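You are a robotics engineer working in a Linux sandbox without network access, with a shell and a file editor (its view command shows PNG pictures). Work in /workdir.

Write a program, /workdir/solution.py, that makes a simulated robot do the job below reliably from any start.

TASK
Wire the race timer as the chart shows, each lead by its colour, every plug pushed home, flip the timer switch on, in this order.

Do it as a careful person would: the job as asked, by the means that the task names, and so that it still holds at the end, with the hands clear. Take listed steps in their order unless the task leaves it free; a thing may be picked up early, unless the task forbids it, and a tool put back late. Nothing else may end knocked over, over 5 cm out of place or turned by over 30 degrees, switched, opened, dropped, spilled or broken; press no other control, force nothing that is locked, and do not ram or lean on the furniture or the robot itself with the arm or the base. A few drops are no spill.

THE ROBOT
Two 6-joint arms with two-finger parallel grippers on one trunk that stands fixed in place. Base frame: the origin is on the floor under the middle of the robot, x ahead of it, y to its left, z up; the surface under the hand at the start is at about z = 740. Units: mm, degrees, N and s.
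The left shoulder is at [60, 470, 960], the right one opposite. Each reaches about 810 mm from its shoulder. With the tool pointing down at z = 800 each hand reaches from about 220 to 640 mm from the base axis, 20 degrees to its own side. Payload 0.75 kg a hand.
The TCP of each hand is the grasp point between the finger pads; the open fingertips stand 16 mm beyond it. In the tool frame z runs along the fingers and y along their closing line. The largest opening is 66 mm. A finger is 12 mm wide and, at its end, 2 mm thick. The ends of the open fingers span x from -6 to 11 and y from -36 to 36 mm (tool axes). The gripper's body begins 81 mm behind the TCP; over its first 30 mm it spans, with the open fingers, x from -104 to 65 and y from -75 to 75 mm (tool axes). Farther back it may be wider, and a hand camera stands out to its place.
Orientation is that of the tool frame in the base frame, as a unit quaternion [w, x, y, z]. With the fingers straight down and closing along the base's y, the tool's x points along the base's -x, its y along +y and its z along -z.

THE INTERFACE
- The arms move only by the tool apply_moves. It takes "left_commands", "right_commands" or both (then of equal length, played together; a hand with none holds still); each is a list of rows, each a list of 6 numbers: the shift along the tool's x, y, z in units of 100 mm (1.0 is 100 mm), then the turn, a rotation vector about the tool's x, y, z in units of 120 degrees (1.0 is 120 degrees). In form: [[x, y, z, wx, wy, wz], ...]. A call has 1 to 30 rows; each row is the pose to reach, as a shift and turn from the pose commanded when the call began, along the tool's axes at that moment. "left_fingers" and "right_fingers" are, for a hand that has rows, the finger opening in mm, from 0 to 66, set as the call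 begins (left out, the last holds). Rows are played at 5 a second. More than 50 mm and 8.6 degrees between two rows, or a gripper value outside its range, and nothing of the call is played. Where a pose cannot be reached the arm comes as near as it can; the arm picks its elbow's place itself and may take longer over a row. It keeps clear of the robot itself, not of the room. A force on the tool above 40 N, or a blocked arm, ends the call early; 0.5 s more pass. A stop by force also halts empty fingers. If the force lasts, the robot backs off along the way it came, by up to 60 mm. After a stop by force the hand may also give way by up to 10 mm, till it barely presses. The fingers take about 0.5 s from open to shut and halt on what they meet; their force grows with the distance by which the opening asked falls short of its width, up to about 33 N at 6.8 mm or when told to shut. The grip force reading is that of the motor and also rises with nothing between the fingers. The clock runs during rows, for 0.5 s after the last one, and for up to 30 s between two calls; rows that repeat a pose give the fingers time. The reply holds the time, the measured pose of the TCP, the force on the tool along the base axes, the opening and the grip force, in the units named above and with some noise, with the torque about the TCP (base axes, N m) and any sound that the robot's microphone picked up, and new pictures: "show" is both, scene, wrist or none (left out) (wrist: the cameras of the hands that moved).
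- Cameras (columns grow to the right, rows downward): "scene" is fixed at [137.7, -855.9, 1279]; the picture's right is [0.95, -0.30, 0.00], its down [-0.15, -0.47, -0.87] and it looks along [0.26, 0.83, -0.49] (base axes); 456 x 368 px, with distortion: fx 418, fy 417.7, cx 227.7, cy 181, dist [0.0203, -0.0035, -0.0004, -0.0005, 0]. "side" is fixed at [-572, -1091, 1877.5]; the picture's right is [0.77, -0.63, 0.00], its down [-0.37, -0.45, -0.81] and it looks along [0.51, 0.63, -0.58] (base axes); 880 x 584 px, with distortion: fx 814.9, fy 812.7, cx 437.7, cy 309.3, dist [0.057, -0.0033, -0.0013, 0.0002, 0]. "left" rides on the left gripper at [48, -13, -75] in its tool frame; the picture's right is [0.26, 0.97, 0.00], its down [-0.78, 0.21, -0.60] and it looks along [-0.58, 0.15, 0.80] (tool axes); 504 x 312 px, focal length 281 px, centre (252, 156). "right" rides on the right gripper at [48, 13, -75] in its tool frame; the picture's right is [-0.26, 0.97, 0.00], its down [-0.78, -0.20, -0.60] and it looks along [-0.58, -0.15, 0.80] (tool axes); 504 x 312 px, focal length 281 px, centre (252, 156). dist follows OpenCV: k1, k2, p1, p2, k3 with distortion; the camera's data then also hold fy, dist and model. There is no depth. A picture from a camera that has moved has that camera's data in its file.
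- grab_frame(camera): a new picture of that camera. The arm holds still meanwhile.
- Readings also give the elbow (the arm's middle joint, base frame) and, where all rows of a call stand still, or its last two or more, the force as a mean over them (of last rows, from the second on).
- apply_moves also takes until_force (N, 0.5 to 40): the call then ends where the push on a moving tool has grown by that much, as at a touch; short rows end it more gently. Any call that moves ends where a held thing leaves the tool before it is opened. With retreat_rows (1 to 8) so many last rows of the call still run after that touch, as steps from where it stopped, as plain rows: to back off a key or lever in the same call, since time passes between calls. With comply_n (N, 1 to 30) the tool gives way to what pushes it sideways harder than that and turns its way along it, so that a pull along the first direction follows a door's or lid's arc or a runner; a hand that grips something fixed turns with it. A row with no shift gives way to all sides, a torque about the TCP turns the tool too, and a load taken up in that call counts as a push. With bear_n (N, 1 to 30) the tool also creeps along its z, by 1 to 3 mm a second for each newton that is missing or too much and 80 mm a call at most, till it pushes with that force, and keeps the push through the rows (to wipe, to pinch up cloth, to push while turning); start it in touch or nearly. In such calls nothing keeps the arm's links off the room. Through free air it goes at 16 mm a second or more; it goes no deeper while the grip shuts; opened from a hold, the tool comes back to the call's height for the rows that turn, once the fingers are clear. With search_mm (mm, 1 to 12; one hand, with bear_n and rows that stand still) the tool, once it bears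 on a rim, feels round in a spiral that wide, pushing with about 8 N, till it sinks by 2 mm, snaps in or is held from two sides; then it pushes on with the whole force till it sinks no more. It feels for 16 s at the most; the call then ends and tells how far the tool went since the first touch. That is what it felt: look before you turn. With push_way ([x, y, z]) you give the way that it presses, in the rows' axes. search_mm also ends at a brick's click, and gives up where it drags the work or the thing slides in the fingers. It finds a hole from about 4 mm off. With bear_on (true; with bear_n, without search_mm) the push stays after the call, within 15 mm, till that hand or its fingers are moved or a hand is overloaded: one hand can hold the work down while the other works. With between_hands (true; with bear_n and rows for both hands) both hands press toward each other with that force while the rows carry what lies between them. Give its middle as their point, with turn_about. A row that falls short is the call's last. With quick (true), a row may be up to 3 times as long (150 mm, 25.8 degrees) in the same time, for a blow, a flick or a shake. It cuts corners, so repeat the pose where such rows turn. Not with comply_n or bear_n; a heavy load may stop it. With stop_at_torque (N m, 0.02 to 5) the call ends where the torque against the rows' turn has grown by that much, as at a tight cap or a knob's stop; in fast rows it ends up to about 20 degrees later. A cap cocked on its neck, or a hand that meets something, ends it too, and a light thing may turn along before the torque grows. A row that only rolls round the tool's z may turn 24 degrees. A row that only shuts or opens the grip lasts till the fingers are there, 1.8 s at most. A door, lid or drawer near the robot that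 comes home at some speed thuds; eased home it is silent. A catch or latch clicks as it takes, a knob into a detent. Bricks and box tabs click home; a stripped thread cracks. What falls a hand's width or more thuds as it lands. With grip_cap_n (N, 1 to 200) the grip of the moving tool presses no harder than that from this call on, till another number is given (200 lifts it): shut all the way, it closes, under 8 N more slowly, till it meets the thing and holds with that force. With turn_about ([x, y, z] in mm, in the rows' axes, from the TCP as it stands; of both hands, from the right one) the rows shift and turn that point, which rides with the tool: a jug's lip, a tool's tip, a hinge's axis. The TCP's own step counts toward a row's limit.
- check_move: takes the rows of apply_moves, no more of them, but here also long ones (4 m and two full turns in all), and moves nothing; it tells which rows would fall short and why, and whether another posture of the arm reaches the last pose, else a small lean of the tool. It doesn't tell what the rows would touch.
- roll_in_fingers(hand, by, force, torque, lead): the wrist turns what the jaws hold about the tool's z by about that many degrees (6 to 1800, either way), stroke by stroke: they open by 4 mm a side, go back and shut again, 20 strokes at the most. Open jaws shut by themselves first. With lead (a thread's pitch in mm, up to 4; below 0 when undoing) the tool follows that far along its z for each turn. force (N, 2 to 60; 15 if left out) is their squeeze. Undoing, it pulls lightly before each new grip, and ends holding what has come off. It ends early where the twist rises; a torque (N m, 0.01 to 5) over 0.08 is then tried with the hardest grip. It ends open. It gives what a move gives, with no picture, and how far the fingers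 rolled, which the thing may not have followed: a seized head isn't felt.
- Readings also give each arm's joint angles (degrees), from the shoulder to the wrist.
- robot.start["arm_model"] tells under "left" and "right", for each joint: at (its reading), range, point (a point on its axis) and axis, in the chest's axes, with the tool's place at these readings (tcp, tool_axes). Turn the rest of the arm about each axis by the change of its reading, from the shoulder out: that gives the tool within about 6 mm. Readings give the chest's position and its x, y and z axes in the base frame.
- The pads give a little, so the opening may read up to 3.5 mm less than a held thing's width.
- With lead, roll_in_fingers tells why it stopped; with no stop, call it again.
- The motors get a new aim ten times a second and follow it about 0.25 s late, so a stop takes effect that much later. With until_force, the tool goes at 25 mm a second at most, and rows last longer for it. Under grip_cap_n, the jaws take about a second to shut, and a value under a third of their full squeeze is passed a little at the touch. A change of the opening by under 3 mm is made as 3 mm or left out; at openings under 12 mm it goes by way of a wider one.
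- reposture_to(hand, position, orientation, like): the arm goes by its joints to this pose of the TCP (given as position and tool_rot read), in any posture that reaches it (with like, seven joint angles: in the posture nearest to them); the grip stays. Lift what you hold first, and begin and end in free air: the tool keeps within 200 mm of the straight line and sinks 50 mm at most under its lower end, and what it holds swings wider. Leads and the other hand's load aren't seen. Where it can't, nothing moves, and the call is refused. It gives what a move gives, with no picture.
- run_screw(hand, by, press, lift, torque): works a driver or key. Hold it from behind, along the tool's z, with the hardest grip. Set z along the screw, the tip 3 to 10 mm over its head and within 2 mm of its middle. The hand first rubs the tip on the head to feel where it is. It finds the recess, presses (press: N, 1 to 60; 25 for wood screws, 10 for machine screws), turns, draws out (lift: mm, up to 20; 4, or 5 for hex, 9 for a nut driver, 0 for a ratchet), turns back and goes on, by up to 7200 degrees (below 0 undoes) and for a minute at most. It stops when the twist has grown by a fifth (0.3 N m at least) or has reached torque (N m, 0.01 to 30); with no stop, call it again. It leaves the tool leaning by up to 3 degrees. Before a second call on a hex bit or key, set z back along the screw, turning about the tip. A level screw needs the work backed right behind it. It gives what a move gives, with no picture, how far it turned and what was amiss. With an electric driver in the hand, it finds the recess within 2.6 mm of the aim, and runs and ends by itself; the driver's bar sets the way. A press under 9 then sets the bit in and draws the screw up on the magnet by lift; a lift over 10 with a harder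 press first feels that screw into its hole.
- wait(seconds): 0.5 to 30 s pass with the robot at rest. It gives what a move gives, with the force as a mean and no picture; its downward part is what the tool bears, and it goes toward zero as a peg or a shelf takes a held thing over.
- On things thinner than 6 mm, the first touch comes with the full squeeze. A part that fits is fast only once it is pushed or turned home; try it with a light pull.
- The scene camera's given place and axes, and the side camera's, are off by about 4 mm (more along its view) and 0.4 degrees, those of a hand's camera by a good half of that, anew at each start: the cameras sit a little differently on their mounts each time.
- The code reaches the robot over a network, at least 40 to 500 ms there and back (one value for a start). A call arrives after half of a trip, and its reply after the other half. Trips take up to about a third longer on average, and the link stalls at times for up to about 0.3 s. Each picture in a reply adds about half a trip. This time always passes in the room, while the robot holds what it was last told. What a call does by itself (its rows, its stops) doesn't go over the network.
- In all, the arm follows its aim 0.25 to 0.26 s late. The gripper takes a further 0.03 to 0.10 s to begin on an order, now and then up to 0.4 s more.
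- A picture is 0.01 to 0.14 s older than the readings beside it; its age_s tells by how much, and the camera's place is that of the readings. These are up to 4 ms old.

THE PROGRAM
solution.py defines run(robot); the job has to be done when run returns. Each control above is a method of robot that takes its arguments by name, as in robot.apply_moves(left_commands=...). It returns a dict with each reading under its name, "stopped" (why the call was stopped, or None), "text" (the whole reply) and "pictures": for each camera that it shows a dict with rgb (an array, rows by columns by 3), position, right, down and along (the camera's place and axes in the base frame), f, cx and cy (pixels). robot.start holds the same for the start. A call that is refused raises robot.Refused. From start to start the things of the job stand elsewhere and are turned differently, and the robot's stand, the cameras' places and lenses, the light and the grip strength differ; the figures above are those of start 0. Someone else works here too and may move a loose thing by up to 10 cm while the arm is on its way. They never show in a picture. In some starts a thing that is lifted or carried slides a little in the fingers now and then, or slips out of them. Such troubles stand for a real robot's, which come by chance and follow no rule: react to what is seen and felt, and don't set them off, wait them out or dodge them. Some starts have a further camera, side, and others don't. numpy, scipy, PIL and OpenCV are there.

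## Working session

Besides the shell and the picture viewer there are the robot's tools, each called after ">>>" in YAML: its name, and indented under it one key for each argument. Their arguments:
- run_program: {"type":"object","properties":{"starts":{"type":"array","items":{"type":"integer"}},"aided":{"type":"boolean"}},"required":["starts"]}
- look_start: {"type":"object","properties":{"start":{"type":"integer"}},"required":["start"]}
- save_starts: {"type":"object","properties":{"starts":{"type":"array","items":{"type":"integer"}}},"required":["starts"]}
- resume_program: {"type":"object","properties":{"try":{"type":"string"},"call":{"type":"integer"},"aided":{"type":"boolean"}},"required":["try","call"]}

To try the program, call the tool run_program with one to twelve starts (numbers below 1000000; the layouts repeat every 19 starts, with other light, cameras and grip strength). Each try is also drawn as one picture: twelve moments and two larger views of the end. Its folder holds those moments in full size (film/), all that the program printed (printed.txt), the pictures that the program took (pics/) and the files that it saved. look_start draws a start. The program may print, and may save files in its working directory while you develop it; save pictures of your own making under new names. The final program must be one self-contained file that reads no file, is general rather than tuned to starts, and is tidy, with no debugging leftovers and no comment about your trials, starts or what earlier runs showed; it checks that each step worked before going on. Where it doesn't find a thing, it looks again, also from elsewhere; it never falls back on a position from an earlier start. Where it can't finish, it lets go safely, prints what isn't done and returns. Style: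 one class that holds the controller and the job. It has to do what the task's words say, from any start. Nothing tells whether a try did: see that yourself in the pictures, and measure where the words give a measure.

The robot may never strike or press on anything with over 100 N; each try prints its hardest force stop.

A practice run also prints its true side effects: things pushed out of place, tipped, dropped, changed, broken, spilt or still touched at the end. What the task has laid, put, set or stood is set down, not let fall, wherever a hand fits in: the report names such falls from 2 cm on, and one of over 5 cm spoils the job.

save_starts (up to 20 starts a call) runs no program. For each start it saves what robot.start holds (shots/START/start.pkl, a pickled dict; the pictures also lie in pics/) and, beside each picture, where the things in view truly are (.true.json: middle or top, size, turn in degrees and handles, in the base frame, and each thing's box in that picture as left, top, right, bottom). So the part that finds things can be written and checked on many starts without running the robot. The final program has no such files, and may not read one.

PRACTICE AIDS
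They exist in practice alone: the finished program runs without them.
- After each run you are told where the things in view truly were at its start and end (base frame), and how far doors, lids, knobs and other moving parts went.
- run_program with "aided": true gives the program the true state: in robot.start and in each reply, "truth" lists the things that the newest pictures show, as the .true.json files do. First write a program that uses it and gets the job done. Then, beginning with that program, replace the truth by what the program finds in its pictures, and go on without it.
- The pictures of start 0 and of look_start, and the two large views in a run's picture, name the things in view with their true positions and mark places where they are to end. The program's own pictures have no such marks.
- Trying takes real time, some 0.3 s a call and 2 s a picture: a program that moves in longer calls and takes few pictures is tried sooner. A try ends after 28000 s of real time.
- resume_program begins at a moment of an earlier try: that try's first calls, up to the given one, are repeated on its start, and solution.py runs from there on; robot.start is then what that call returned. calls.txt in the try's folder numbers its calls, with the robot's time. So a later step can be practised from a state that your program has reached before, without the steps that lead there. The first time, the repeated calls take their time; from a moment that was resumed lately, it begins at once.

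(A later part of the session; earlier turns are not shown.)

```bash
cd /workdir; cat parts/e_job.py; cat tmp/devjob.py
```

```text
    # ------------------------------------------------------------ looking for plugs

    def look(self, hand):
        """Note the loose plugs and cords that a hand's camera shows. Gives the view and these plugs."""
        view = self.view(hand, 12)
        self.take_bearings(view)
        table = table_map(view, box_bounds() + self.plugged_blocks())
        if table is None:
            return view, []
        plugs = find_plugs(view, table)
        known = [old for old in self.loose if not wholly_seen(table, old["pose"])] + plugs
        self.loose = []
        for plug in sorted(known, key=lambda plug: -plug["quality"]):
            if not any(same_plug(plug, other) for other in self.loose):
                self.loose.append(plug)
        first = np.round(table["corner"] - MAP_LOW).astype(int)
        window = tuple(map(slice, first, first + table["seen"].shape))
        for colour, likeness in table["likeness"].items():
            self.cords[colour][window] = np.where(table["seen"], likeness, self.cords[colour][window])
        return view, plugs

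    def look_down(self, hand, x, y, heading=0):
        self.use(hand)
        self.travel(hand, [heading_pose((x, y, 205), heading) @ tool_pose((-70, 0, 0), 0, -20)], 150, fingers=66)
        self.look(hand)

    def survey(self, hand):
        for y in TABLE_STATIONS:
            self.look_down(hand, -120, SIDE[hand] * y)

    def empty_sockets(self, colour):
        """The empty sockets of a lead, the outer one first."""
        names = [name for name in SOCKETS if SOCKETS[name][1] == colour and name not in self.filled]
        return sorted(names, key=lambda name: -abs(SOCKETS[name][0]))

    def loose_plugs(self, colour, quality):
        """The plugs of a lead that are believed to lie on the table."""
        anchors = [socket_place(name) for name in self.filled if SOCKETS[name][1] == colour]
        plugs = []
        for plug in self.loose:
            if plug["colour"] == colour and plug["quality"] >= quality and len(anchors) < 2:
                if all(np.linalg.norm(plug["pose"][:3, 3] - anchor) < LENGTHS[colour] + 40 for anchor in anchors):
                    plugs.append(plug)
                    anchors.append(plug["pose"][:3, 3])
        return plugs

    def find(self, colour):
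        """Look for a loose plug of a lead: where it should be, then along the table, then from other angles."""
        x, y = self.whereabouts[colour]
        places = sorted((side * station for side in SIDE.values() for station in TABLE_STATIONS),
                        key=lambda station: abs(station - y))
        looks = [(np.clip(x + 30, -140, -90), np.clip(y, -480, 480), 0, SURE)]
        looks += [(-120, station, 0, SURE) for station in sorted(set(places), key=places.index)]
        looks += [(-90, station + 50, 30 * np.sign(-station - 1), 0.7) for station in sorted(set(places), key=places.index)]
        for x, y, heading, quality in looks:
            if self.loose_plugs(colour, quality):
                break
            middle = place(inverse(self.base_pose()), (x, y, 0))[1]
            self.look_down(self.hand if SIDE[self.hand] * middle > -60 else HANDS[int(middle < 0)], x, y, heading)
        if not self.loose_plugs(colour, 0.6):
            raise RuntimeError("no loose %s plug is in sight" % colour)
        return self.loose_plugs(colour, SURE) or self.loose_plugs(colour, 0.6)

    # ------------------------------------------------------------ planning

    def strain(self, hand, tool, opening):
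        """How awkward a pose of the tool is: zero if at ease, above 10 if out of the question."""
        room = joint_room(self.rough_angles(hand, tool))
        if room < 5:
            return 20.0 - room
        clearance = self.clearance(tool, opening)
        return (max(0, 25 - room) / 10) ** 2 + (max(0, 12 - clearance) / 4) ** 2 + 10 * (clearance < 2)

    def grips(self, hand, plug):
        """For each tilt, the cost of taking a plug with a hand, and the best lean for it."""
        return {tilt: min((self.strain(hand, lying(plug) @ hold_pose(tilt, lean), 30) + 0.12 * abs(lean), lean)
                          for lean in (0, -10, 10)) for tilt in TILTS}

    def pushes(self, hand, socket):
        """For each tilt, the cost of pushing a plug into a socket with a hand."""
        plug = plug_at(SOCKETS[socket][1], socket_place(socket) + 5 * INWARD)
        return {tilt: self.strain(hand, plug @ hold_pose(tilt), 13) + ((tilt - 20) / 14) ** 2 for tilt in TILTS}

    def direct_cost(self, plug, pushes):
        """The least cost of taking a plug and pushing it in, given each hand's costs of pushing."""
        return min(cost + pushes[hand][tilt] for hand in HANDS for tilt, (cost, _) in self.grips(hand, plug).items())

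    def best_move(self, plugs):
        """The cheapest way on with a lead: one of its plugs into a socket, or to a handier place."""
        colour = plugs[0]["colour"]
        sockets, moves = self.empty_sockets(colour), []
        for hand in HANDS:
            pushes = {socket: self.pushes(hand, socket) for socket in sockets}
            for plug in plugs:
                way = SOCKETS[sockets[0]][0] - plug["pose"][1, 3]
                doubling_back = np.clip(-way * plug["pose"][1, 0] / 100, 0, 2)
                place_cost = min(plug["crowding"], 3) + abs(way) / 150 + doubling_back
                for tilt, (cost, lean) in self.grips(hand, plug["pose"]).items():
                    move = {"plug": plug, "hand": hand, "tilt": tilt, "lean": lean, "socket": None}
                    cost += place_cost + sum(
                        1 + (failed["hand"] == hand) + (failed["tilt"] == tilt)
                        for failed in self.failures if same_plug(failed["plug"], plug))
                    moves.append(dict(move, cost=cost + 4.5 + abs(tilt - 15) / 20))
                    for rank, socket in enumerate(sockets):
                        moves.append(dict(move, cost=cost + pushes[socket][tilt] + 4 * rank, socket=socket))
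        return min(moves, key=lambda move: move["cost"])

    def next_lead(self):
        """The lead to go on with: one that is begun, or one that is free and whose loop will cover no other plug."""
        def cost(colour):
            failures = sum(failed["plug"]["colour"] == colour for failed in self.failures)
            plugs = self.loose_plugs(colour, SURE)
            if colour == self.lead or len(self.empty_sockets(colour)) == 1:
                return 2.0 * failures - 3
            low, high = sorted(y for y, wanted in SOCKETS.values() if wanted == colour)
            covered = [plug for other in waiting if other != colour for plug in self.loose_plugs(other, SURE)
                       if low - 25 < plug["pose"][1, 3] < high + 25 and plug["pose"][0, 3] > 20 - LENGTHS[colour] / 2]
            crowding = min(self.best_move(plugs)["plug"]["crowding"], 3) if plugs else 2
            return 2.0 * failures + len(covered) + crowding + LENGTHS[colour] / 400

        waiting = [colour for colour in PLUGS if self.empty_sockets(colour)]
        return min(waiting, key=cost) if waiting else None

    # ------------------------------------------------------------ taking and putting down

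    def correct_grip(self, tool, plug):
        """Note how a plug sits in the fingers; these centre it and set its heading."""
        step = offset(np.eye(4), inverse(tool @ self.grip) @ plug)
        self.grip = self.grip @ nudge(np.eye(4), step * (1, 0, 1, 0, 1, 0))

    def measure_grip(self, view):
        """Find how the plug sits in the fingers. Gives whether it was seen there."""
        bare = dict(view, hidden=np.zeros_like(view["hidden"]))
        plug, fitting = measure_plug(bare, self.held, view["tool"] @ self.grip, HELD_SPREADS)
        view["held"] = (plug, fitting)
        if fitting > 0.45:
            self.correct_grip(view["tool"], plug)
        return fitting > 0.45

    def locate(self, hand, plug):
        """Look at a plug from close by, and give its pose."""
        stations = [lying(plug["pose"]) @ tool_pose((-back, 0, 85), 0, tilt)
                    for back, tilt in ((27, 0), (45, 10), (10, -10), (65, 20), (-10, -20))]
        self.travel(hand, [min(stations, key=lambda tool: round(self.strain(hand, tool, 66) / 3))], 100, fingers=66)
        view, plugs = self.look(hand)
        near = [seen["pose"] for seen in plugs if same_plug(seen, plug) and seen["colour"] == plug["colour"]
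                and abs(wrap(heading_of(seen["pose"]) - heading_of(plug["pose"]))) < 40]
        found, fitting = measure_plug(view, plug["colour"], lying((near + [plug["pose"]])[0]), CLOSE_SPREADS)
        view["held"] = (found, fitting)
        if not near and fitting < 0.8:
            self.loose = [other for other in self.loose if other is not plug]
            raise RuntimeError("the %s plug is not where it was seen" % plug["colour"])
        return lying(found)

    def pick(self, move):
        """Take a plug off the table by the sides of its body."""
        hand, colour, hold = move["hand"], move["plug"]["colour"], hold_pose(move["tilt"], move["lean"])
        width = PLUGS[colour][0]
        self.use(hand)
        plug = self.locate(hand, move["plug"])
        self.run_up(hand, shifted(plug @ hold, z=20), -UP, 40, fingers=width + 16)
        view = self.view(hand, 3)
        closer, fitting = measure_plug(view, colour, plug, CLOSE_SPREADS)
        view["held"] = (closer, fitting)
        if fitting < 0.45:
            raise RuntimeError("the %s plug is not under the fingers" % colour)
        plug, gap = lying(closer), 16 if move["plug"]["crowding"] < 0.5 else 11
        self.run_up(hand, shifted(plug @ hold, z=-3), -UP, 40, fingers=width + gap, free=False)
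        self.relax(hand)
        rise = (self.tool(hand) - plug @ hold)[2, 3]
        if rise > 7:
            raise RuntimeError("the fingers came down on something at the %s plug" % colour)
        self.grip = inverse(hold_pose(move["tilt"]))
        self.correct_grip(self.tool(hand), shifted(plug, z=min(0, rise)))
        self.rise = rise
        if not self.set_fingers(hand, 0) or abs(self.opening(hand) - width) > 3:
            self.set_fingers(hand, 0)
        if width > BODY_HEIGHT and abs(self.opening(hand) - (BODY_HEIGHT - 1.2)) < 1.5:
            self.tip_over(hand, colour)
            raise RuntimeError("the %s plug stood on its narrow side" % colour)
        if abs(self.opening(hand) - (width - 1.2)) > 1.8:
            raise RuntimeError("the fingers shut to %.1f mm on the %s plug" % (self.opening(hand), colour))
        self.held = colour
        self.loose = [other for other in self.loose if other["colour"] != colour]
        self.whereabouts[colour] = plug[:2, 3]
        self.shift(hand, (CARRY_HEIGHT - BODY_HEIGHT / 2) * UP)
        if not self.measure_grip(self.view(hand)):
            raise RuntimeError("the %s plug does not sit well in the fingers" % colour)

    def tip_over(self, hand, colour):
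        """Lay a plug that is held by its wide sides down on one of these: on the other one the next time."""
        start, options = self.way_out(hand), []
        for x, swing, roll in itertools.product((start[0, 3], LANE + 50), (0, -30, 30), (-42, 42)):
            plug = heading_pose((x, start[1, 3], 13), heading_of(start) + swing, 0, roll)
            cost = self.strain(hand, plug @ inverse(self.grip), 22) + self.clutter(plug, colour) / 2
            options.append((cost + abs(swing) / 40 + abs(x - start[0, 3]) / 60 + 4 * (roll * self.tipping > 0), roll, plug))
        _, self.tipping, plug = min(options, key=lambda option: option[0])
        self.shift(hand, 25 * UP)
        self.carry(hand, [shifted(plug, z=22)])
        self.run_up(hand, plug @ inverse(self.grip), -UP, 22, free=False)
        self.relax(hand)
        self.set_fingers(hand, BODY_HEIGHT + 8)
        self.shift(hand, -35 * np.sign(self.tipping) * lying(plug)[:3, 1] + 6 * UP, 8)
        self.shift(hand, 60 * UP, 15)
        self.loose = [other for other in self.loose if other["colour"] != colour]
        self.whereabouts[colour] = plug[:2, 3]

    def carry(self, hand, plugs):
        """Take the held plug through poses."""
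        tools = [plug @ inverse(self.grip) for plug in plugs]
        self.travel(hand, tools, min(tool[2, 3] for tool in tools), 22)

    def held_plug(self, hand):
        return self.tool(hand) @ self.grip

    def way_out(self, hand):
        """The held plug's pose once it is drawn back from the boxes."""
        plug = lying(self.held_plug(hand))
        return shifted(plug, x=min(0, -95 - plug[0, 3]), z=CARRY_HEIGHT - plug[2, 3])

    def put_down(self, hand, plug):
        colour, tool = self.held, plug @ inverse(self.grip)
        self.run_up(hand, shifted(tool, z=-2), -UP, 35, free=False)
        self.relax(hand)
        self.held = None
        self.set_fingers(hand, PLUGS[colour][0] + 13)
        self.shift(hand, 60 * UP, 15)
        self.loose.append({"colour": colour, "pose": plug, "quality": SURE, "crowding": 0.0})
        self.whereabouts[colour] = plug[:2, 3]

    def clutter(self, plug, colour):
        """How much of other leads lies round a place."""
        table = {"corner": MAP_LOW}
        return sum(on_map(table, cords, plug, np.arange(-30, 31, 2), np.arange(-24, 25, 2)).sum() * (0.3 if other == "grey" else 1)
                   for other, cords in self.cords.items() if other != colour) / 25

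    def shift_plug(self, hand, trailing):
        """Lay the held plug down where it is easily taken for its socket."""
        colour, start = self.held, self.way_out(hand)
        sockets = self.empty_sockets(colour)
        pushes = {other: self.pushes(other, sockets[0]) for other in HANDS}
        places = []
        for x in (LANE - 25, LANE, LANE + 35, LANE + 70):
            for y in np.arange(-240.0, 241.0, 40.0):
                away = np.degrees(np.arctan2(y - trailing[1], x - trailing[0]))
                taut = len(sockets) == 1 and np.hypot(x - trailing[0], y - trailing[1]) > LENGTHS[colour] - 50
                for swing in () if taut else (-30, 0, 30):
                    plug = heading_pose((x, y, BODY_HEIGHT / 2), away + swing)
                    cost = self.strain(hand, plug @ inverse(self.grip), 26) + self.clutter(plug, colour)
                    places.append((cost + abs(swing) / 60 + abs(x - LANE) / 100, plug))
        places = sorted(places, key=lambda entry: entry[0])[:60]
        plug = min(places, key=lambda entry: entry[0] + self.direct_cost(entry[1], pushes)
                   + abs(entry[1][1, 3] - start[1, 3]) / 500)[1]
        self.carry(hand, [start, shifted(plug, z=CARRY_HEIGHT - plug[2, 3])])
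        self.put_down(hand, plug)
        self.trailing[colour] = dragged(trailing, [start[:2, 3], plug[:2, 3]], LENGTHS[colour])

    def draw_lead(self, hand, socket, trailing):
        """Poses for the held plug that draw the lead's other plug to where it is easily taken for its socket."""
        colour, start = self.held, self.way_out(hand)
< truncated lines 262-334 >
... self.reply[hand + "_force"]))
            if snapped or not moved or abs(sunk) > 5 or (force > PUSH_FORCES[0] and not entered):
                break
            lift += sunk
        self.relax(hand)
        return entered, snapped

    def release_at(self, hand, socket):
        colour, self.held = self.held, None
        self.set_fingers(hand, PLUGS[colour][0] + 12)
        self.shift(hand, (-15, 0, 45))
        self.filled.add(socket)

    def insert(self, hand, socket):
        """Put the held plug into its socket and push it home."""
        colour = self.held
        self.line_up(hand, socket)
        mouth = self.feel_face(hand, socket)
        for y, z in ((0, 0), (0, -1.8), (0, 1.8), (1.8, 0), (-1.8, 0)):
            self.line_up(hand, socket)
            aimed = mouth + (0, y, z - 0.4)
            self.bring_tip(hand, aimed + (3, 0.6 * SIDE[hand], 0), False)
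            point = place(self.grip, tip_of(colour))
            self.play(hand, [self.loaded(hand, self.holding_aim(hand, INWARD), point, force * INWARD) for force in (3, 6, 8, 8)])
            entered, snapped = self.push(hand, aimed)
            if snapped:
                self.release_at(hand, socket)
                return
            self.shift(hand, -25 * INWARD, 8)
            if entered:
                break
        raise RuntimeError("the %s plug did not go home in the %s socket" % (colour, socket))

    def advance(self, colour):
        """Make one move with a lead."""
        plugs = self.find(colour)
        move = self.best_move(plugs)
        hand, socket = move["hand"], move["socket"]
        others = [plug["pose"][:2, 3] for plug in plugs if plug is not move["plug"]]
        others += [(-30, SOCKETS[name][0]) for name in self.filled if SOCKETS[name][1] == colour]
        behind = place(move["plug"]["pose"], (-LENGTHS[colour], 0, 0))[:2]
        trailing = np.array(others[0] if others else self.trailing.get(colour, behind))
        self.failures.append(move)
        self.pick(move)
        if socket is None:
            self.shift_plug(hand, trailing)
        else:
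            stops = self.draw_lead(hand, socket, trailing) if len(self.empty_sockets(colour)) == 2 else []
            before = plug_at(colour, socket_place(socket) + (-65, 0, CARRY_HEIGHT - SOCKET_HEIGHT))
            self.carry(hand, [self.way_out(hand)] + stops + [before])
            self.insert(hand, socket)
        self.failures.pop()

    def let_go(self):
        """After a setback, lay down what is held and bring the hand up."""
        hand = self.hand
        self.relax(hand)
        if self.held and self.opening(hand) > 8:
            plug = self.way_out(hand)
            self.carry(hand, [plug])
            self.put_down(hand, shifted(plug, z=BODY_HEIGHT / 2 - CARRY_HEIGHT))
        else:
            if self.held:
                self.whereabouts[self.held] = self.held_plug(hand)[:2, 3]
            self.held = None
            self.set_fingers(hand, max(28, self.opening(hand)))
            self.shift(hand, max(0, 90 - self.tool(hand)[2, 3]) * UP, 15)

    def wire(self):
        for _ in range(40):
            self.lead = self.next_lead()
            if self.lead is None:
                return
            try:
                self.advance(self.lead)
            except RuntimeError as setback:
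                print("Setback:", setback)
                self.let_go()

    # ------------------------------------------------------------ checking, and the switch

    def easiest_push(self, socket):
        """The hand and the tilt that suit a socket best."""
        return min((cost + 2 * (hand != self.hand), hand, tilt) for hand in HANDS
                   for tilt, cost in self.pushes(hand, socket).items())[1:]

    def standing_out(self, socket):
        """How far the plug of a socket is from home: infinite if the socket is empty, None if that is not seen."""
        colour, (hand, tilt) = SOCKETS[socket][1], self.easiest_push(socket)
        home = plug_at(colour, socket_place(socket) + PLUGS[colour][1] * INWARD)
        self.use(hand)
        for back, rise in ((25, 50), (10, 60), (45, 45)):
            self.travel(hand, [shifted(home @ hold_pose(min(tilt, 20)), x=-back, z=rise)], 95, fingers=50)
            view = self.view(hand, 3)
            self.take_bearings(view)
            plug, fitting = measure_plug(view, colour, shifted(home, x=-2), SEATED_SPREADS)
            view["held"] = (plug, fitting)
            if fitting > 0.55:
                return home[0, 3] - plug[0, 3]
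            if find_hole(view, view["pose"], socket, 2) is not None:
                return np.inf
        return None

    def reseat(self, socket, gap):
        """Take hold of a plug that stands out of its socket, and push it home."""
        colour, (hand, tilt) = SOCKETS[socket][1], self.easiest_push(socket)
        tool = plug_at(colour, socket_place(socket) + (PLUGS[colour][1] - gap) * INWARD) @ hold_pose(tilt)
        self.run_up(hand, shifted(tool, z=25), -UP, 30, fingers=PLUGS[colour][0] + 13)
        self.run_up(hand, tool, -UP, 30, free=False)
        self.set_fingers(hand, 0)
        self.held, self.grip = colour, inverse(hold_pose(tilt))
        self.push(hand, self.tip(hand) * (0, 1, 1))
        self.release_at(hand, socket)

    def inspect(self):
        """Look at each plug, and push it home if it stands out. A socket that is not right counts as empty again."""
        for socket in sorted(self.filled, key=lambda name: -SIDE[self.hand] * SOCKETS[name][0]):
            gap = self.standing_out(socket)
            for _ in range(2):
                if gap is not None and 2.5 < gap < np.inf:
                    self.reseat(socket, gap)
                    gap = self.standing_out(socket)
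            if gap is not None and gap > 2.5:
                self.filled.remove(socket)
                self.whereabouts[SOCKETS[socket][1]] = np.array([-60.0, SOCKETS[socket][0]])

    def look_at_switch(self, hand):
        for x, y, z, tilt in ((-60, 0, 125, 25), (-40, 15, 140, 30), (-90, -15, 130, 20)):
            self.travel(hand, [tool_pose((x, SWITCH_ON + y, z), 0, tilt)], 120, fingers=66)
            view = self.view(hand, 3)
            knob = find_knob(view) if self.take_bearings(view) is not None else None
            if knob is not None:
                return knob
        raise RuntimeError("the switch is not in sight")

    def switch_on(self):
        """Set the open fingers down round the switch's knob and slide it over with one of them."""
        options = []
        for hand, heading, tilt in itertools.product(HANDS, (0, 10, 20), (20, 28, 36, 44, 52)):
            tool = tool_pose((0, 0, 0), -SIDE[hand] * heading, tilt)
            tool[:3, 3] = (SWITCH_X - 2, SWITCH_ON, SWITCH_HEIGHT) - place(tool, (TIP_REAR, 0, TIP_DEPTH))
            options.append((self.strain(hand, shifted(tool, y=15, z=25), 32) + heading / 15 + tilt / 30, hand, tool))
        _, hand, tool = min(options, key=lambda option: option[0])
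        self.use(hand)
        knob = self.look_at_switch(hand)
        for most in (8, 12, 16, 16):
            if knob < SWITCH_ON + 2:
                break
            self.travel(hand, [shifted(tool, y=knob - SWITCH_ON, z=45)], 125)
            self.run_up(hand, shifted(tool, y=knob - SWITCH_ON, z=25), -UP, 25, fingers=32)
            self.run_up(hand, shifted(tool, y=knob - SWITCH_ON), -UP, 25, free=False)
            self.shift(hand, (0, SWITCH_ON - knob - 10, 0), 5)
            aim = self.aims[hand]
            for force in range(2, most + 1, 2):
                self.play(hand, [self.loaded(hand, aim, (0, 0, 10), (0, -force, 0))] * 2)
                if self.tool(hand)[1, 3] < tool[1, 3] - 17:
                    break
            self.relax(hand)
            self.shift(hand, (0, 7, 0))
            self.shift(hand, 45 * UP)
            knob = self.look_at_switch(hand)
        self.switched = knob < SWITCH_ON + 2

    def do_job(self):
        try:
            self.calibrate()
            for _ in range(3):
                self.wire()
                self.inspect()
                if len(self.filled) == len(SOCKETS):
                    self.switch_on()
                    break
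        except (RuntimeError, self.robot.Refused) as trouble:
            print("Stopped:", trouble)
            self.let_go()
        self.park(self.hand)
        undone = ["plug in the %s socket" % name for name in SOCKETS if name not in self.filled]
        undone += [] if self.switched else ["switch on"]
        print("Not done: " + ", ".join(undone) if undone else "All leads are plugged in and the timer is on.")
import sys, pickle, time; sys.path.insert(0,'/workdir')
from core import *
np.set_printoptions(precision=1,suppress=True,linewidth=200)
class Spy:
    def __init__(s,robot): s.r=robot; s.start=robot.start; s.Refused=robot.Refused; s.truth=robot.start.get('truth'); s.n=0
    def grab_frame(s,**k):
        s.n+=1; r=s.r.grab_frame(**k); s.truth=r.get('truth'); return r
    def apply_moves(s,**k): s.n+=1; return s.r.apply_moves(**k)
    def wait(s,**k): s.n+=1; return s.r.wait(**k)
class Dev(RaceTimerJob):
    def __init__(s,robot,state=None):
        robot=Spy(robot)
        if state:
            s.__dict__.update(pickle.load(open(state,'rb'))); s.robot=robot; robot.n=s.ncall
            if 'left_position' in robot.start: s.reply=robot.start
        else: super().__init__(robot); s.truth0=robot.start.get('truth')
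        s.views=[]; s.calls=[]; s.talk=False
    def mark(s,name):
        s.ncall=s.robot.n
        print('MARK',name,'t',s.reply['clock'],'call',s.ncall)
        d={k:v for k,v in s.__dict__.items() if k not in('robot','views','calls')}; d['reply']={k:v for k,v in s.reply.items() if k!='pictures'}
        pickle.dump(d,open(name+'.pkl','wb'))
    def view(s,hand,*a,**k):
        v=super().view(hand,*a,**k); v['tag']=sys._getframe(1).f_code.co_name; v['open']=s.opening(hand); v['clock']=s.reply['clock']; v['base']=s.base_pose(); v['truth']=s.robot.truth; v['call']=s.robot.n; s.views.append(v); return v
    def play(s,hand,aims,fingers=None):
        ok=super().play(hand,aims,fingers); r=s.reply
        extra=[l for l in r['text'].split('\n') if not l.startswith(('left','right','chest','clock'))]
        s.calls.append((hand,s.aims[hand],s.reading(hand),s.tool(hand),{k:v for k,v in r.items() if k not in('pictures','truth')},s.robot.n))
        if s.talk or not ok:
            s.log(f"  #{s.robot.n} {r['clock']:.1f}",hand[0],'aim-read',offset(s.reading(hand),s.aims[hand])[:3],'true',s.tool(hand)[:3,3],'F',r[hand+'_force'],'w',s.opening(hand),(r['stopped'] or '')[:90])
        return ok
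    def truth(s):
        return s.robot.grab_frame(camera='side').get('truth',[])
    def save(s):
        V=[]
        for w in s.views:
            w={k:v for k,v in w.items() if k not in('even','maps')}; w['hidden']=np.packbits(w['hidden']); V.append(w)
        pickle.dump(dict(views=V,calls=s.calls,errors=s.errors,cov=s.covariance,base=s.base,mounts=s.mounts,given=s.given_mounts,truth=s.truth0),open('log.pkl','wb'))
    def origin(s):
        sw=[t for t in s.truth0 if 'switch' in t['name']][0]['centre']; return np.array([sw[0]-48,sw[1]+47,740])
    def true_plugs(s,colour,T=None):
        return [(np.array(t['centre'])-s.origin(),t.get('yaw'),t.get('tilt')) for t in (T or s.truth()) if t['name']==colour+' plug']
    def log(s,*a): print(f"[{s.reply['clock']:.0f} #{s.robot.n} v{len(s.views)-1}]",*a,file=open('trace.txt','a'))
    def near(s,colour,p):
        T=s.robot.truth
        if not T: return None
        c=[(np.array(t['centre'])-s.origin(),t.get('yaw'),t.get('tilt')) for t in T if t['name']==colour+' plug']
        return min(c,key=lambda c:np.linalg.norm(c[0]-p)) if c else None
    def advance(s,colour):
        s.step=getattr(s,'step',0)+1; assert s.step<=getattr(s,'limit',99); s.ncall=s.robot.n
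        d={k:v for k,v in s.__dict__.items() if k not in('robot','views','calls')}; d['reply']={k:v for k,v in s.reply.items() if k!='pictures'}
        pickle.dump(d,open(f's{s.step}.pkl','wb'))
        s.log('STEP',s.step,colour)
        try: super().advance(colour)
        except RuntimeError as e: s.log('  SETBACK',e); raise
    def pick(s,m):
        P=m['plug']['pose']; s.log('  pick',m['hand'],'t',m['tilt'],'lean',m['lean'],'->',m['socket'],'cost %.1f q %.2f crowd %.1f'%(m['cost'],m['plug']['quality'],m['plug']['crowding']),P[:2,3],'%.0f'%heading_of(P))
        super().pick(m); v=s.views[-1]
        s.log('  held w',s.opening(m['hand']),'fit %.2f %.2f %.2f'%(s.views[-3]['held'][1],s.views[-2]['held'][1],v['held'][1]),'rise %.1f Fz %.0f'%(s.rise,[c for c in s.calls if c[4][m['hand']+'_gripper_width']>20][-2][4][m['hand']+'_force'][2]),'grip',offset(np.eye(4),hold_pose(m['tilt'])@s.grip)[[0,2,4]],'truth',s.near(s.held,P[:3,3]))
    def put_down(s,hand,plug):
        super().put_down(hand,plug); s.log('  put',plug[:2,3],'%.0f'%heading_of(plug))
    def draw_lead(s,hand,socket,trailing):
        r=super().draw_lead(hand,socket,trailing); s.log('  draw',trailing,[p[:2,3] for p in r],'->',s.whereabouts[s.held]); return r
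    def sight_socket(s,hand,socket):
        t0=s.tip(hand); g=s.grip; r=super().sight_socket(hand,socket); v=s.views[-1]; H=socket_place(socket); P=s.held_plug(hand)
        n=s.near(s.held,H)
        s.log('   sight',sys._getframe(1).f_code.co_name,r,'tip',t0-H,'->',s.tip(hand)-H,'dgrip',offset(np.eye(4),inverse(g)@s.grip)[[0,2,4]],'fit %.2f'%v['held'][1],v['fit'][1],v['fit'][2],'true',None if n is None else (n[0]-H+((36+PLUGS[s.held][1])/2,0,0),n[1]+90,n[2]))
        return r
    def feel_face(s,hand,socket):
        r=super().feel_face(hand,socket); s.log('   felt %.1f'%s.felt); return r
    def push(s,hand,mouth):
        s.npush=getattr(s,'npush',0)+1; kind='AB'[(s.npush+int(s.robot.start['left_position'][0]*10))%2]
        ph=np.arange(9)*np.pi/4
        s.rocking=ROCKING if kind=='A' else np.array([(3*np.sin(p),0,2.5*np.cos(p)) for p in ph]+[(0,0,0)]*2)
        d0=s.tip(hand)[0]-mouth[0]
        r=super().push(hand,mouth); s.log('   push',kind,'%.1f'%d0,' '.join(f"{f}:{d:.1f}{'S'*sn}({sk:.1f},{F[0]:.0f})" for f,d,sn,sk,F in s.pushed),'STOP'*bool(s.calls[-2][4]['stopped'])); return r
    def tip_over(s,hand,colour):
        super().tip_over(hand,colour); s.log('  tipped',s.tipping,s.whereabouts[colour])
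    def standing_out(s,socket):
        r=super().standing_out(socket); v=s.views[-1]; n=s.near(SOCKETS[socket][1],socket_place(socket)); s.log('CHECK',socket,r and round(r,1),'fit %.2f'%v['held'][1],None if n is None else n[0]-socket_place(socket)); return r
    def look_at_switch(s,hand):
        r=super().look_at_switch(hand); s.log('KNOB',hand,'%.1f'%r,[t['now'] for t in s.robot.truth or [] if 'switch' in t['name']]); return r
    def insert(s,hand,socket):
        c=s.held; super().insert(hand,socket); s.view(hand); n=s.near(c,socket_place(socket)); s.log('  IN',socket,None if n is None else (n[0]-socket_place(socket),n[1]+90,n[2]))
```

```bash
cd /workdir; sed -n 258,338p parts/e_job.py; cat runs/018_start3/trace.txt | sed 's/array//g; s/  */ /g' | cut -c1-300; tail -30 runs/018_start3/calls.txt | cut -c1-220; ls runs/018_start3 runs/018_start3/pics runs/018_start3/film
```

```text
    def draw_lead(self, hand, socket, trailing):
        """Poses for the held plug that draw the lead's other plug to where it is easily taken for its socket."""
        colour, start = self.held, self.way_out(hand)
        other = next(name for name in self.empty_sockets(colour) if name != socket)
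        pushes = {either: self.pushes(either, other) for either in HANDS}
        side, end = np.sign(SOCKETS[socket][0] - trailing[1]), np.array([-95.0, SOCKETS[socket][0]])
        ways = []
        for y in np.arange(0, 330, 40) * side + end[1]:
            turning = min((heading_pose((LANE, y, CARRY_HEIGHT), side * heading) for heading in (75, 45, 15)),
                          key=lambda plug: round(self.strain(hand, plug @ inverse(self.grip), 13)))
            entry = start[:2, 3] + (LANE - start[0, 3], side * min(abs(LANE - start[0, 3]), side * (y - start[1, 3])))
            stops = [pose((*entry, CARRY_HEIGHT), start[:3, :3]), turning]
            path = [start[:2, 3]] + [stop[:2, 3] for stop in stops]
            rest = dragged(trailing, path, LENGTHS[colour])
            cost = np.mean([min(6, self.direct_cost(heading_pose((rest[0], rest[1] - side * short, BODY_HEIGHT / 2), -90 * side), pushes))
                            for short in (0, 35)])
            cost += sum(self.strain(hand, stop @ inverse(self.grip), 13) for stop in stops[1:]) + abs(y - end[1]) / 300
            if abs(y) < 540 and side * (y - start[1, 3]) > 0:
                ways.append((cost + min(2, self.clutter(heading_pose((*rest, 0), 90), colour)) / 2, stops, rest))
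        _, stops, rest = min(ways, key=lambda way: way[0], default=(0, [], trailing))
        self.whereabouts[colour] = self.trailing[colour] = rest
        return stops

    # ------------------------------------------------------------ plugging in

    def tip(self, hand):
        return place(self.held_plug(hand), tip_of(self.held))

    def bring_tip(self, hand, tip, free):
        self.run_up(hand, plug_at(self.held, tip) @ inverse(self.grip), INWARD, 22, free=free)

    def sight_socket(self, hand, socket):
        """Measure the held plug and its socket in one picture. Gives whether the socket was seen."""
        view = self.view(hand, 1)
        self.measure_grip(view)
        return socket in (self.take_bearings(view) or ())

    def line_up(self, hand, socket):
        """Bring the plug to rest a little way before its socket."""
        before = socket_place(socket) - 16 * INWARD
        for _ in range(4):
            self.bring_tip(hand, before, True)
            if self.sight_socket(hand, socket) and np.linalg.norm(self.tip(hand) - before) < 4:
                return

    def feel_face(self, hand, socket):
        """Touch the box below the socket, as one camera does not tell well how far off it is.

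        Gives where the tip is believed to be when it is truly at the socket's mouth.
        """
        hole = socket_place(socket)
        for depth in (6, 12):
            self.bring_tip(hand, hole + (depth, 0, -5 - HOLES[self.held][1]), False)
            felt, sight = self.tip(hand)[0], hole - (self.tool(hand) @ self.mounts[hand])[:3, 3]
            if felt < depth - 2.5:
                self.felt = felt
                self.shift(hand, -12 * INWARD)
                return hole + felt * sight / sight[0]
        raise RuntimeError("the plug did not touch the box below the %s socket" % socket)

    def push(self, hand, mouth):
        """Push the plug on with a growing force. Gives whether its pin went in, and whether it snapped home.

        The joints' friction takes up much of a steady push, so the plug is rocked about its tip meanwhile.
        """
        point, lift = place(self.grip, tip_of(self.held)), 0.0
        self.pushed = []
        for force in PUSH_FORCES:
            plug = plug_at(self.held, mouth + (self.tip(hand)[0] - mouth[0]) * INWARD)
            level = self.neutral_aim(hand, self.solve(hand, plug @ inverse(self.grip)))
            pivot = pose(place(level, point))
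            rocked = [pivot @ pose(axes=turn(self.in_base(vector))) @ inverse(pivot) @ level for vector in self.rocking]
            moved = self.play(hand, [self.loaded(hand, aim, point, (force, 0, lift)) for aim in rocked])
            snapped, entered = "snap" in self.reply["text"], self.tip(hand)[0] > mouth[0] + 3.2
            sunk = mouth[2] - self.held_plug(hand)[2, 3]
            self.pushed.append((force, self.tip(hand)[0] - mouth[0], snapped, sunk, self.reply[hand + "_force"]))
            if snapped or not moved or abs(sunk) > 5 or (force > PUSH_FORCES[0] and not entered):
                break
            lift += sunk
        self.relax(hand)
[270 #122 v-1] STEP 6 grey
[274 #124 v0] pick right t 14 lean 0 -> screen cost 2.9 q 0.81 crowd 0.0 [-195.9 -64.3] -36
[318 #141 v2] tipped 42 [-150. -66.]
[318 #141 v2] SETBACK the grey plug stood on its narrow side
[322 #144 v2] STEP 7 grey
[327 #146 v3] pick right t 14 lean 0 -> screen cost 2.0 q 0.85 crowd 0.6 [-141.3 -90.9] 42
[341 #152 v5] SETBACK the fingers came down on something at the grey plug
[346 #155 v5] STEP 8 grey
[346 #155 v5] pick right t 20 lean 0 -> screen cost 3.8 q 0.90 crowd 1.3 [-134.4 -25.8] 73
[362 #164 v8] held w 16.9 fit 0.91 0.75 0.84 rise 3.3 Fz 7 grip [-7.9 -3.4 -0. ] truth (([-140., -28., 42.]), -20.0, 87)
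[362 #164 v8] draw [-156.4 177.1] [([-200. , -87.7]), ([-200. , -254.5])] -> [-173.8 29.3]
[376 #168 v9] sight line_up True tip [-17.9 3.6 -2. ] -> [-20.5 4.1 -0.8] dgrip [-2.8 -0.6 0.7] fit 0.80 47 83 true (([-18.5, 4.5, 0. ]), -1.0, 86)
[380 #170 v10] sight line_up False tip [-16.5 -0.5 -0.6] -> [-16. -0.3 -1.1] dgrip [ 0.7 -0.5 0.8] fit 0.75 69 97 true (([-14.5, -0.5, 0. ]), -1.0, 87)
[384 #172 v11] sight line_up False tip [-15.2 0.4 0.8] -> [-14.5 0.4 0.1] dgrip [ 0.7 -0.4 1. ] fit 0.79 69 101 true (([-14.5, -0.5, 2. ]), 0.0, 88)
[388 #174 v12] sight line_up False tip [-16. 0.2 -0.7] -> [-15.7 0.3 -1. ] dgrip [ 0.3 -0.2 0.5] fit 0.87 69 102 true (([-15.5, -0.5, 0. ]), -1.0, 89)
[393 #176 v12] felt 0.1
[396 #178 v13] sight line_up True tip [-15.7 0.6 1.2] -> [-15.9 0.3 1. ] dgrip [ 0.1 -0. 0.3] fit 0.85 62 104 true (([-15.5, 0.5, 3. ]), -1.0, 90)
[418 #186 v13] push A 1.8 10:6.5(0.9,-10) 14:6.8(1.0,-20) 18:6.8(1.0,-24) 21:6.9(1.1,-28) 24:6.9(1.1,-31) 
[420 #187 v13] SETBACK the grey plug did not go home in the screen socket
[422 #189 v13] #189 422.4 r aim-read [0. 0. 0.] true [ -21.4 -172.1 58. ] F [-9.6, -3.7, 3.3] w 17.1 stopped in row 3 (right hand): the force on the tool passed its limit at 40 N (the reading
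160 357.5 s apply_moves
161 358.6 s apply_moves
162 360.3 s apply_moves
163 362.1 s apply_moves
164 362.4 s grab_frame
165 369.6 s apply_moves
166 372.4 s apply_moves
167 375.8 s apply_moves
168 376.1 s grab_frame
169 379.8 s apply_moves
170 380.1 s grab_frame
171 383.9 s apply_moves
172 384.1 s grab_frame
173 387.9 s apply_moves
174 388.2 s grab_frame
175 391.7 s apply_moves
176 392.9 s apply_moves
177 396.3 s apply_moves
178 396.6 s grab_frame
179 400.0 s apply_moves
180 401.6 s apply_moves
181 404.6 s apply_moves
182 407.6 s apply_moves
183 410.6 s apply_moves
184 413.6 s apply_moves
185 416.6 s apply_moves
186 418.0 s apply_moves
187 419.8 s apply_moves
188 421.0 s apply_moves
189 422.4 s apply_moves
runs/018_start3:
calls.txt
film
film.png
log.pkl
pics
printed.txt
s6.pkl
s7.pkl
s8.pkl
solution.py
trace.txt

runs/018_start3/film:
00_0s.png
01_30s.png
02_49s.png
03_74s.png
04_97s.png
05_120s.png
06_155s.png
07_190s.png
08_241s.png
09_303s.png
10_359s.png
11_423s.png

runs/018_start3/pics:
156_right.json
156_right.png
158_right.json
158_right.png
160_right.json
160_right.png
181_right.json
181_right.png
183_right.json
183_right.png
185_right.json
185_right.png
193_right.json
193_right.png
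195_right.json
195_right.png
201_right.json
201_right.png
205_right.json
205_right.png
208_right.json
208_right.png
210_right.json
210_right.png
212_right.json
212_right.png
216_right.json
216_right.png
```

```bash
cd /workdir; cat parts/c_plug.py
```

```text
# ---------------------------------------------------------------- finding the plugs

# A plug's frame lies in the middle of its body, x toward its tip and z up.
BODY_LENGTH, BODY_HEIGHT, BODY_RADIUS, SLEEVE_LENGTH = 26.0, 13.0, 2.0, 10.0
# Width of the body and length of the pin of each lead's plugs.
PLUGS = {"yellow": (13.0, 14.0), "red": (13.0, 14.0), "blue": (13.0, 14.0),
         "black": (13.0, 10.0), "grey": (18.0, 9.0)}
# How far apart a lead's plugs are when its cord is drawn straight.
LENGTHS = {"yellow": 410.0, "red": 440.0, "blue": 440.0, "black": 285.0, "grey": 285.0}
# How far a plug may be from where it is expected: when spotted, under the hand, in the fingers, in a socket.
LYING_SPREADS = np.array([3.0, 3.0, 1.0, 4.0, 4.0, 8.0])
CLOSE_SPREADS = np.array([4.0, 3.5, 0.3, 3.0, 3.0, 4.0])
HELD_SPREADS = np.array([3.5, 0.5, 0.8, 0.5, 2.0, 0.5])
SEATED_SPREADS = np.array([4.0, 0.8, 0.4, 2.0, 2.0, 2.0])
# The part of the table where leads are looked for.
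MAP_LOW, MAP_HIGH = np.array([-280, -596]), np.array([100, 596])


def body_half(colour):
    return np.array([BODY_LENGTH, PLUGS[colour][0], BODY_HEIGHT]) / 2


def tip_of(colour):
    return np.array([BODY_LENGTH / 2 + PLUGS[colour][1], 0, 0])


def lying(plug):
    """The pose of a plug that lies flat on the table."""
    return heading_pose((*plug[:2, 3], BODY_HEIGHT / 2), heading_of(plug))


def hold_pose(tilt, lean=0):
    """The tool in the frame of a plug that it holds, the fingertips level with the plug's underside."""
    tool = tool_pose((0, 0, 0), 0, tilt)
    corner = (0.15 * tilt - 6.7, 0, -BODY_HEIGHT / 2) - place(tool, (TIP_REAR, 0, TIP_DEPTH))
    return heading_pose((0, 0, 10 * abs(math.sin(math.radians(lean)))), 0, 0, lean) @ shifted(tool, *corner)


def plug_at(colour, tip):
    """The pose of a plug that points into the boxes, by the place of its tip."""
    return pose(tip - tip_of(colour))


def dragged(trailing, path, length):
    """Where the far plug of a lead comes to lie while the near one goes along a path."""
    for start, end in zip(path, path[1:]):
        for point in np.linspace(start, end, 12):
            if np.linalg.norm(trailing - point) > length:
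                trailing = point + length * unit(trailing - point)
    return trailing


def plug_edges(colour, eye):
    """Points on the edges of a plug's body and sleeve that an eye in its frame sees."""
    half = body_half(colour)
    points, tangents, weights = block_edges(-half, half, BODY_RADIUS, eye, 1.0)
    weights = np.where(weights < 1, 0.3, 1.0)
    side = np.array([0, eye[2], -eye[1]]) / np.hypot(eye[1], eye[2])
    back = np.tile(np.linspace(1.5, SLEEVE_LENGTH - 1, 6), 2)[:, None]
    sleeve = (-half[0] - back) * (1, 0, 0) + side * (3.7 - 0.12 * back) * np.repeat([[1], [-1]], 6, 0)
    seen = ~behind_block(sleeve, eye, -half, half)
    sleeve_reach = np.array([[-half[0] - SLEEVE_LENGTH - 15, -3.9, -3.9], [-half[0] - 0.2, 3.9, 3.9]])
    clear = ~behind_block(points, eye, *sleeve_reach)
    return (np.vstack([points[clear], sleeve[seen]]),
            np.vstack([tangents[clear], np.tile((1.0, 0, 0), (seen.sum(), 1))]),
            np.r_[weights[clear], np.full(seen.sum(), 0.4)])


def search_plug(view, colour, expected, spreads):
    """The shift of a plug, in its own axes, that lays its edges best on the picture's."""
    camera = inverse(expected) @ view["pose"]
    points, tangents, weights = plug_edges(colour, camera[:3, 3])
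    weights = weights * np.where(tangents[:, 0] == 1, 1, 2)
    normals = edge_normals(view, points, tangents, camera)[1]
    ranges = [0.8 * np.arange(-int(3 * spread), int(3 * spread) + 1) for spread in spreads]
    shifts = np.reshape(np.meshgrid(*ranges), (3, -1)).T
    pixels = project(view, points + shifts[:, None], camera)
    soft = cv2.GaussianBlur(view["even"], (0, 0), 0.8)
    contrast = np.linalg.norm(sample(soft, pixels + 1.7 * normals) - sample(soft, pixels - 1.7 * normals), axis=2)
    clearness = np.where(in_sight(view, pixels), ramp(contrast, 2, 30) ** 0.5, 0.3) @ weights / weights.sum()
    return shifts[np.argmax(clearness - 0.008 * ((shifts / spreads) ** 2).sum(1))]


def fit_plug(view, colour, expected, spreads, shift=(0, 0, 0)):
    """A plug's pose by its edges, and the share of its outline that fits.

    A glossy side mirrors the table, so that the body looks narrower than it is: its width is fitted too.
    """
    def marks(values, points):
        swell = np.outer(np.clip(points[:, 1] / 5, -1, 1) * (abs(points[:, 0]) < BODY_LENGTH / 2 - 1), (0, values[6], 0))
        return place(expected @ nudge(np.eye(4), values), points + swell)

    step = np.r_[shift, np.zeros(4)]
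    for reach in (4, 3, 2, 2):
        plug = expected @ nudge(np.eye(4), step)
        points, tangents, weights = plug_edges(colour, place(inverse(plug), view["pose"][:3, 3]))
        pixels, normals = edge_normals(view, marks(step, points), tangents @ plug[:3, :3].T)
        seen = in_sight(view, pixels)
        points, pixels, normals, weights = points[seen], pixels[seen], normals[seen], weights[seen]
        found, contrast = find_edges(view, pixels, normals, reach)
        step, _, errors = robust_fit(lambda values: ((project(view, marks(values, points)) - found) * normals).sum(1),
                                     0.6 * weights * np.minimum(1, contrast / 8), 0.3 * reach,
                                     step, np.diag(np.r_[spreads, 0.4] ** -2))
    outline = weights == 1
    fitting = ((np.abs(errors) < 1.0) & (contrast > 0))[outline].sum() / max(20, outline.sum())
    return expected @ nudge(np.eye(4), step), fitting


def measure_plug(view, colour, expected, spreads):
    """Search for a plug near where it is expected, then fit it."""
    return fit_plug(view, colour, expected, spreads, search_plug(view, colour, expected, spreads[:3]))


def table_map(view, blocks):
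    """The table in a view, in cells of 1 mm; blocks hide what is behind them.

    Gives the place of the first cell, which cells are seen, how much each looks like each lead,
    and the edges at the height of a plug's middle and top. Gives None if no table is seen.
    """
    cells = np.stack(np.meshgrid(*map(np.arange, MAP_LOW, MAP_HIGH, (4, 4)), [0.0], indexing="ij"), -1)[:, :, 0]
    cells, eye = cells + (1.5, 1.5, BODY_HEIGHT / 2), view["pose"][:3, 3]
    seen = in_sight(view, project(view, cells)) & ((cells - eye) @ view["pose"][:3, 2] > 20)
    seen &= np.linalg.norm(cells - eye, axis=2) < min(2 * eye[2], 450)
    for low, high in blocks:
        seen[seen] = ~behind_block(cells[seen], eye, low - 3, high + 3)
    if seen.sum() < 50:
        return None
    window = ndimage.find_objects(np.uint8(seen))[0]
    cells, seen = cells[window], seen[window]

    def grow(image, how=cv2.INTER_LINEAR):
        return cv2.resize(np.float32(image), None, fx=4, fy=4, interpolation=how)

    picture = cv2.GaussianBlur(np.log(view["rgb"] + np.float32(12)), (0, 0), 130 / eye[2])
    levels = [cv2.remap(picture, grow(project(view, cells + (0, 0, rise))), None, cv2.INTER_LINEAR)
              for rise in (0, BODY_HEIGHT / 2 - 0.6)]
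    small, bare = cv2.resize(levels[0], None, fx=0.25, fy=0.25, interpolation=cv2.INTER_AREA), seen
    for spread in (10, 6, 4, 3):
        weight = np.float32(bare + 1e-4 * seen)
        table = cv2.GaussianBlur(small * weight[..., None], (0, 0), spread)
        table /= cv2.GaussianBlur(weight, (0, 0), spread)[..., None] + 1e-9
        bare = seen & ((small - table).min(2) > -0.06)
    red, green, blue = cv2.split(levels[0] - grow(table))
    dark = -(red + green + blue) / 3
    neutral = ramp(np.maximum(abs(blue - red), abs(red - green)), 0.3, 0.2)
    likeness = {"red": ramp(red - np.maximum(green, blue), 0.2, 0.5),
                "blue": ramp(blue - red, 0.3, 0.55),
                "yellow": ramp(green - blue, 0.25, 0.55) * ramp(red - green, -0.15, -0.05),
                "black": ramp(dark, 0.45, 0.8) * neutral,
                "grey": ramp(dark + 3 * (blue - red), 0.1, 0.3) * ramp(dark, 1.1, 0.85) * neutral}
    vivid = np.max([likeness["red"], likeness["blue"], likeness["yellow"], ramp(dark, 0.9, 1.1)], 0)
    rimmed = cv2.morphologyEx(likeness["black"], cv2.MORPH_CLOSE, cv2.getStructuringElement(cv2.MORPH_ELLIPSE, (13, 13)))
    likeness["black"] = rimmed * ramp(dark, 0.05, 0.2)
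    likeness["grey"] *= 1 - cv2.dilate(vivid, np.ones((5, 5), np.uint8))
    seen = grow(seen, cv2.INTER_NEAREST)
    return {"corner": cells[0, 0, :2] - 1.5, "seen": seen,
            "likeness": {colour: values * seen for colour, values in likeness.items()},
            "edges": np.vstack([edge_maps(level - cv2.GaussianBlur(level, (0, 0), 4), seen, 0.008, 0.04, 0.8)
                                for level in levels])}


def plug_pattern(colour):
    """Marks of a plug seen from above, as rows of x, y, weight, and the map that shows the mark.

    Maps 0 and 12 show edges along the plug at the height of its middle and top, 18 those across it, 24 its colour.
    """
    length, width = body_half(colour)[:2] - 0.6
    groups = ((0.30, 12, np.linspace(-10, 10, 6), (-width, width)),
              (0.20, 18, (-length, length), np.linspace(2.5 - width, width - 2.5, 4)),
              (0.12, 0, (-16, -19, -22), (-3.2, 3.2)), (0.12, 0, (-26, -29, -32, -35), (-2.2, 2.2)),
              (0.13, 24, (-9, -3, 3, 9), (2 - width, width - 2)), (0.13, 24, (-17, -21, -25, -29, -33), (0,)),
              (-0.12, 24, (30, 34, 38), (0,)), (-0.12, 24, (-30, -24, 19), (-11, 11)))
    return np.array([(x, y, weight / len(xs) / len(ys), kind) for weight, kind, xs, ys in groups for x in xs for y in ys])


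def spot_plugs(table, colour, count):
    """The poses on the table's map that look most like a plug, each with its score."""
    likeness = table["likeness"][colour]
    cells = 2 * np.argwhere(cv2.blur(likeness, (13, 13))[::2, ::2] > 0.45)
    maps = np.pad(np.vstack([table["edges"], likeness[None]]), ((0, 0), (40, 40), (40, 40)))
    pattern, headings, scores = plug_pattern(colour), np.arange(0, 360, 7.5), []
    for heading in headings:
        rows, columns = 40 + np.round(about(2, heading)[:2, :2] @ pattern[:, :2].T).astype(int)
        kinds = pattern[:, 3].astype(int)
        kinds = np.where(kinds < 24, kinds // 12 * 12 + (kinds - round(heading / 15)) % 12, 24)
        scores.append(maps[kinds, cells[:, :1] + rows, cells[:, 1:] + columns] @ pattern[:, 2])
    headings, scores, spots = headings[np.argmax(scores, 0)], np.max(scores, 0, initial=0), []
    while len(spots) < count and scores.max(initial=0) > 0.6:
        best = scores.argmax()
        spots.append((heading_pose(np.r_[table["corner"] + cells[best], BODY_HEIGHT / 2], headings[best]), scores[best]))
        scores[np.linalg.norm(cells - cells[best], axis=1) < 20] = 0
    return spots


def find_plugs(view, table):
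    """The loose plugs in a view, the clearest first, each with its colour, pose and the crowding round it."""
    found, kept = [], []
    for colour in PLUGS:
        for plug, score in spot_plugs(table, colour, 4):
            plug, fitting = fit_plug(view, colour, plug, LYING_SPREADS)
            found.append({"colour": colour, "pose": plug,
                          "quality": (2 * score + fitting) / 3 - 0.15 * (not wholly_seen(table, plug))})
    for plug in sorted(found, key=lambda plug: -plug["quality"]):
        if plug["quality"] > 0.6 and not any(same_plug(plug, other) for other in kept):
            unclear = (plug["colour"], "grey", "black" if plug["colour"] == "grey" else None)
            others = np.max([values for colour, values in table["likeness"].items() if colour not in unclear], 0)
            reach = PLUGS[plug["colour"]][0] / 2 + 8
            plug["crowding"] = on_map(table, others, plug["pose"], np.arange(-14, 9), np.arange(-reach, reach)).sum() / 40
            kept.append(plug)
    return kept


def on_map(table, image, plug, xs, ys):
    """A map's values on a grid that is given in a plug's frame; zero off the map."""
    grid = place(plug, np.reshape(np.meshgrid(xs, ys, [0]), (3, -1)).T)[:, :2] - table["corner"]
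    return ndimage.map_coordinates(image, grid.T, order=0)


def wholly_seen(table, plug):
    return on_map(table, table["seen"], plug, (-28, 0, 22), (-6, 6)).all()


def same_plug(one, other):
    gap = np.linalg.norm((one["pose"] - other["pose"])[:2, 3])
    return gap < (32 if one["colour"] == other["colour"] else 13)
```

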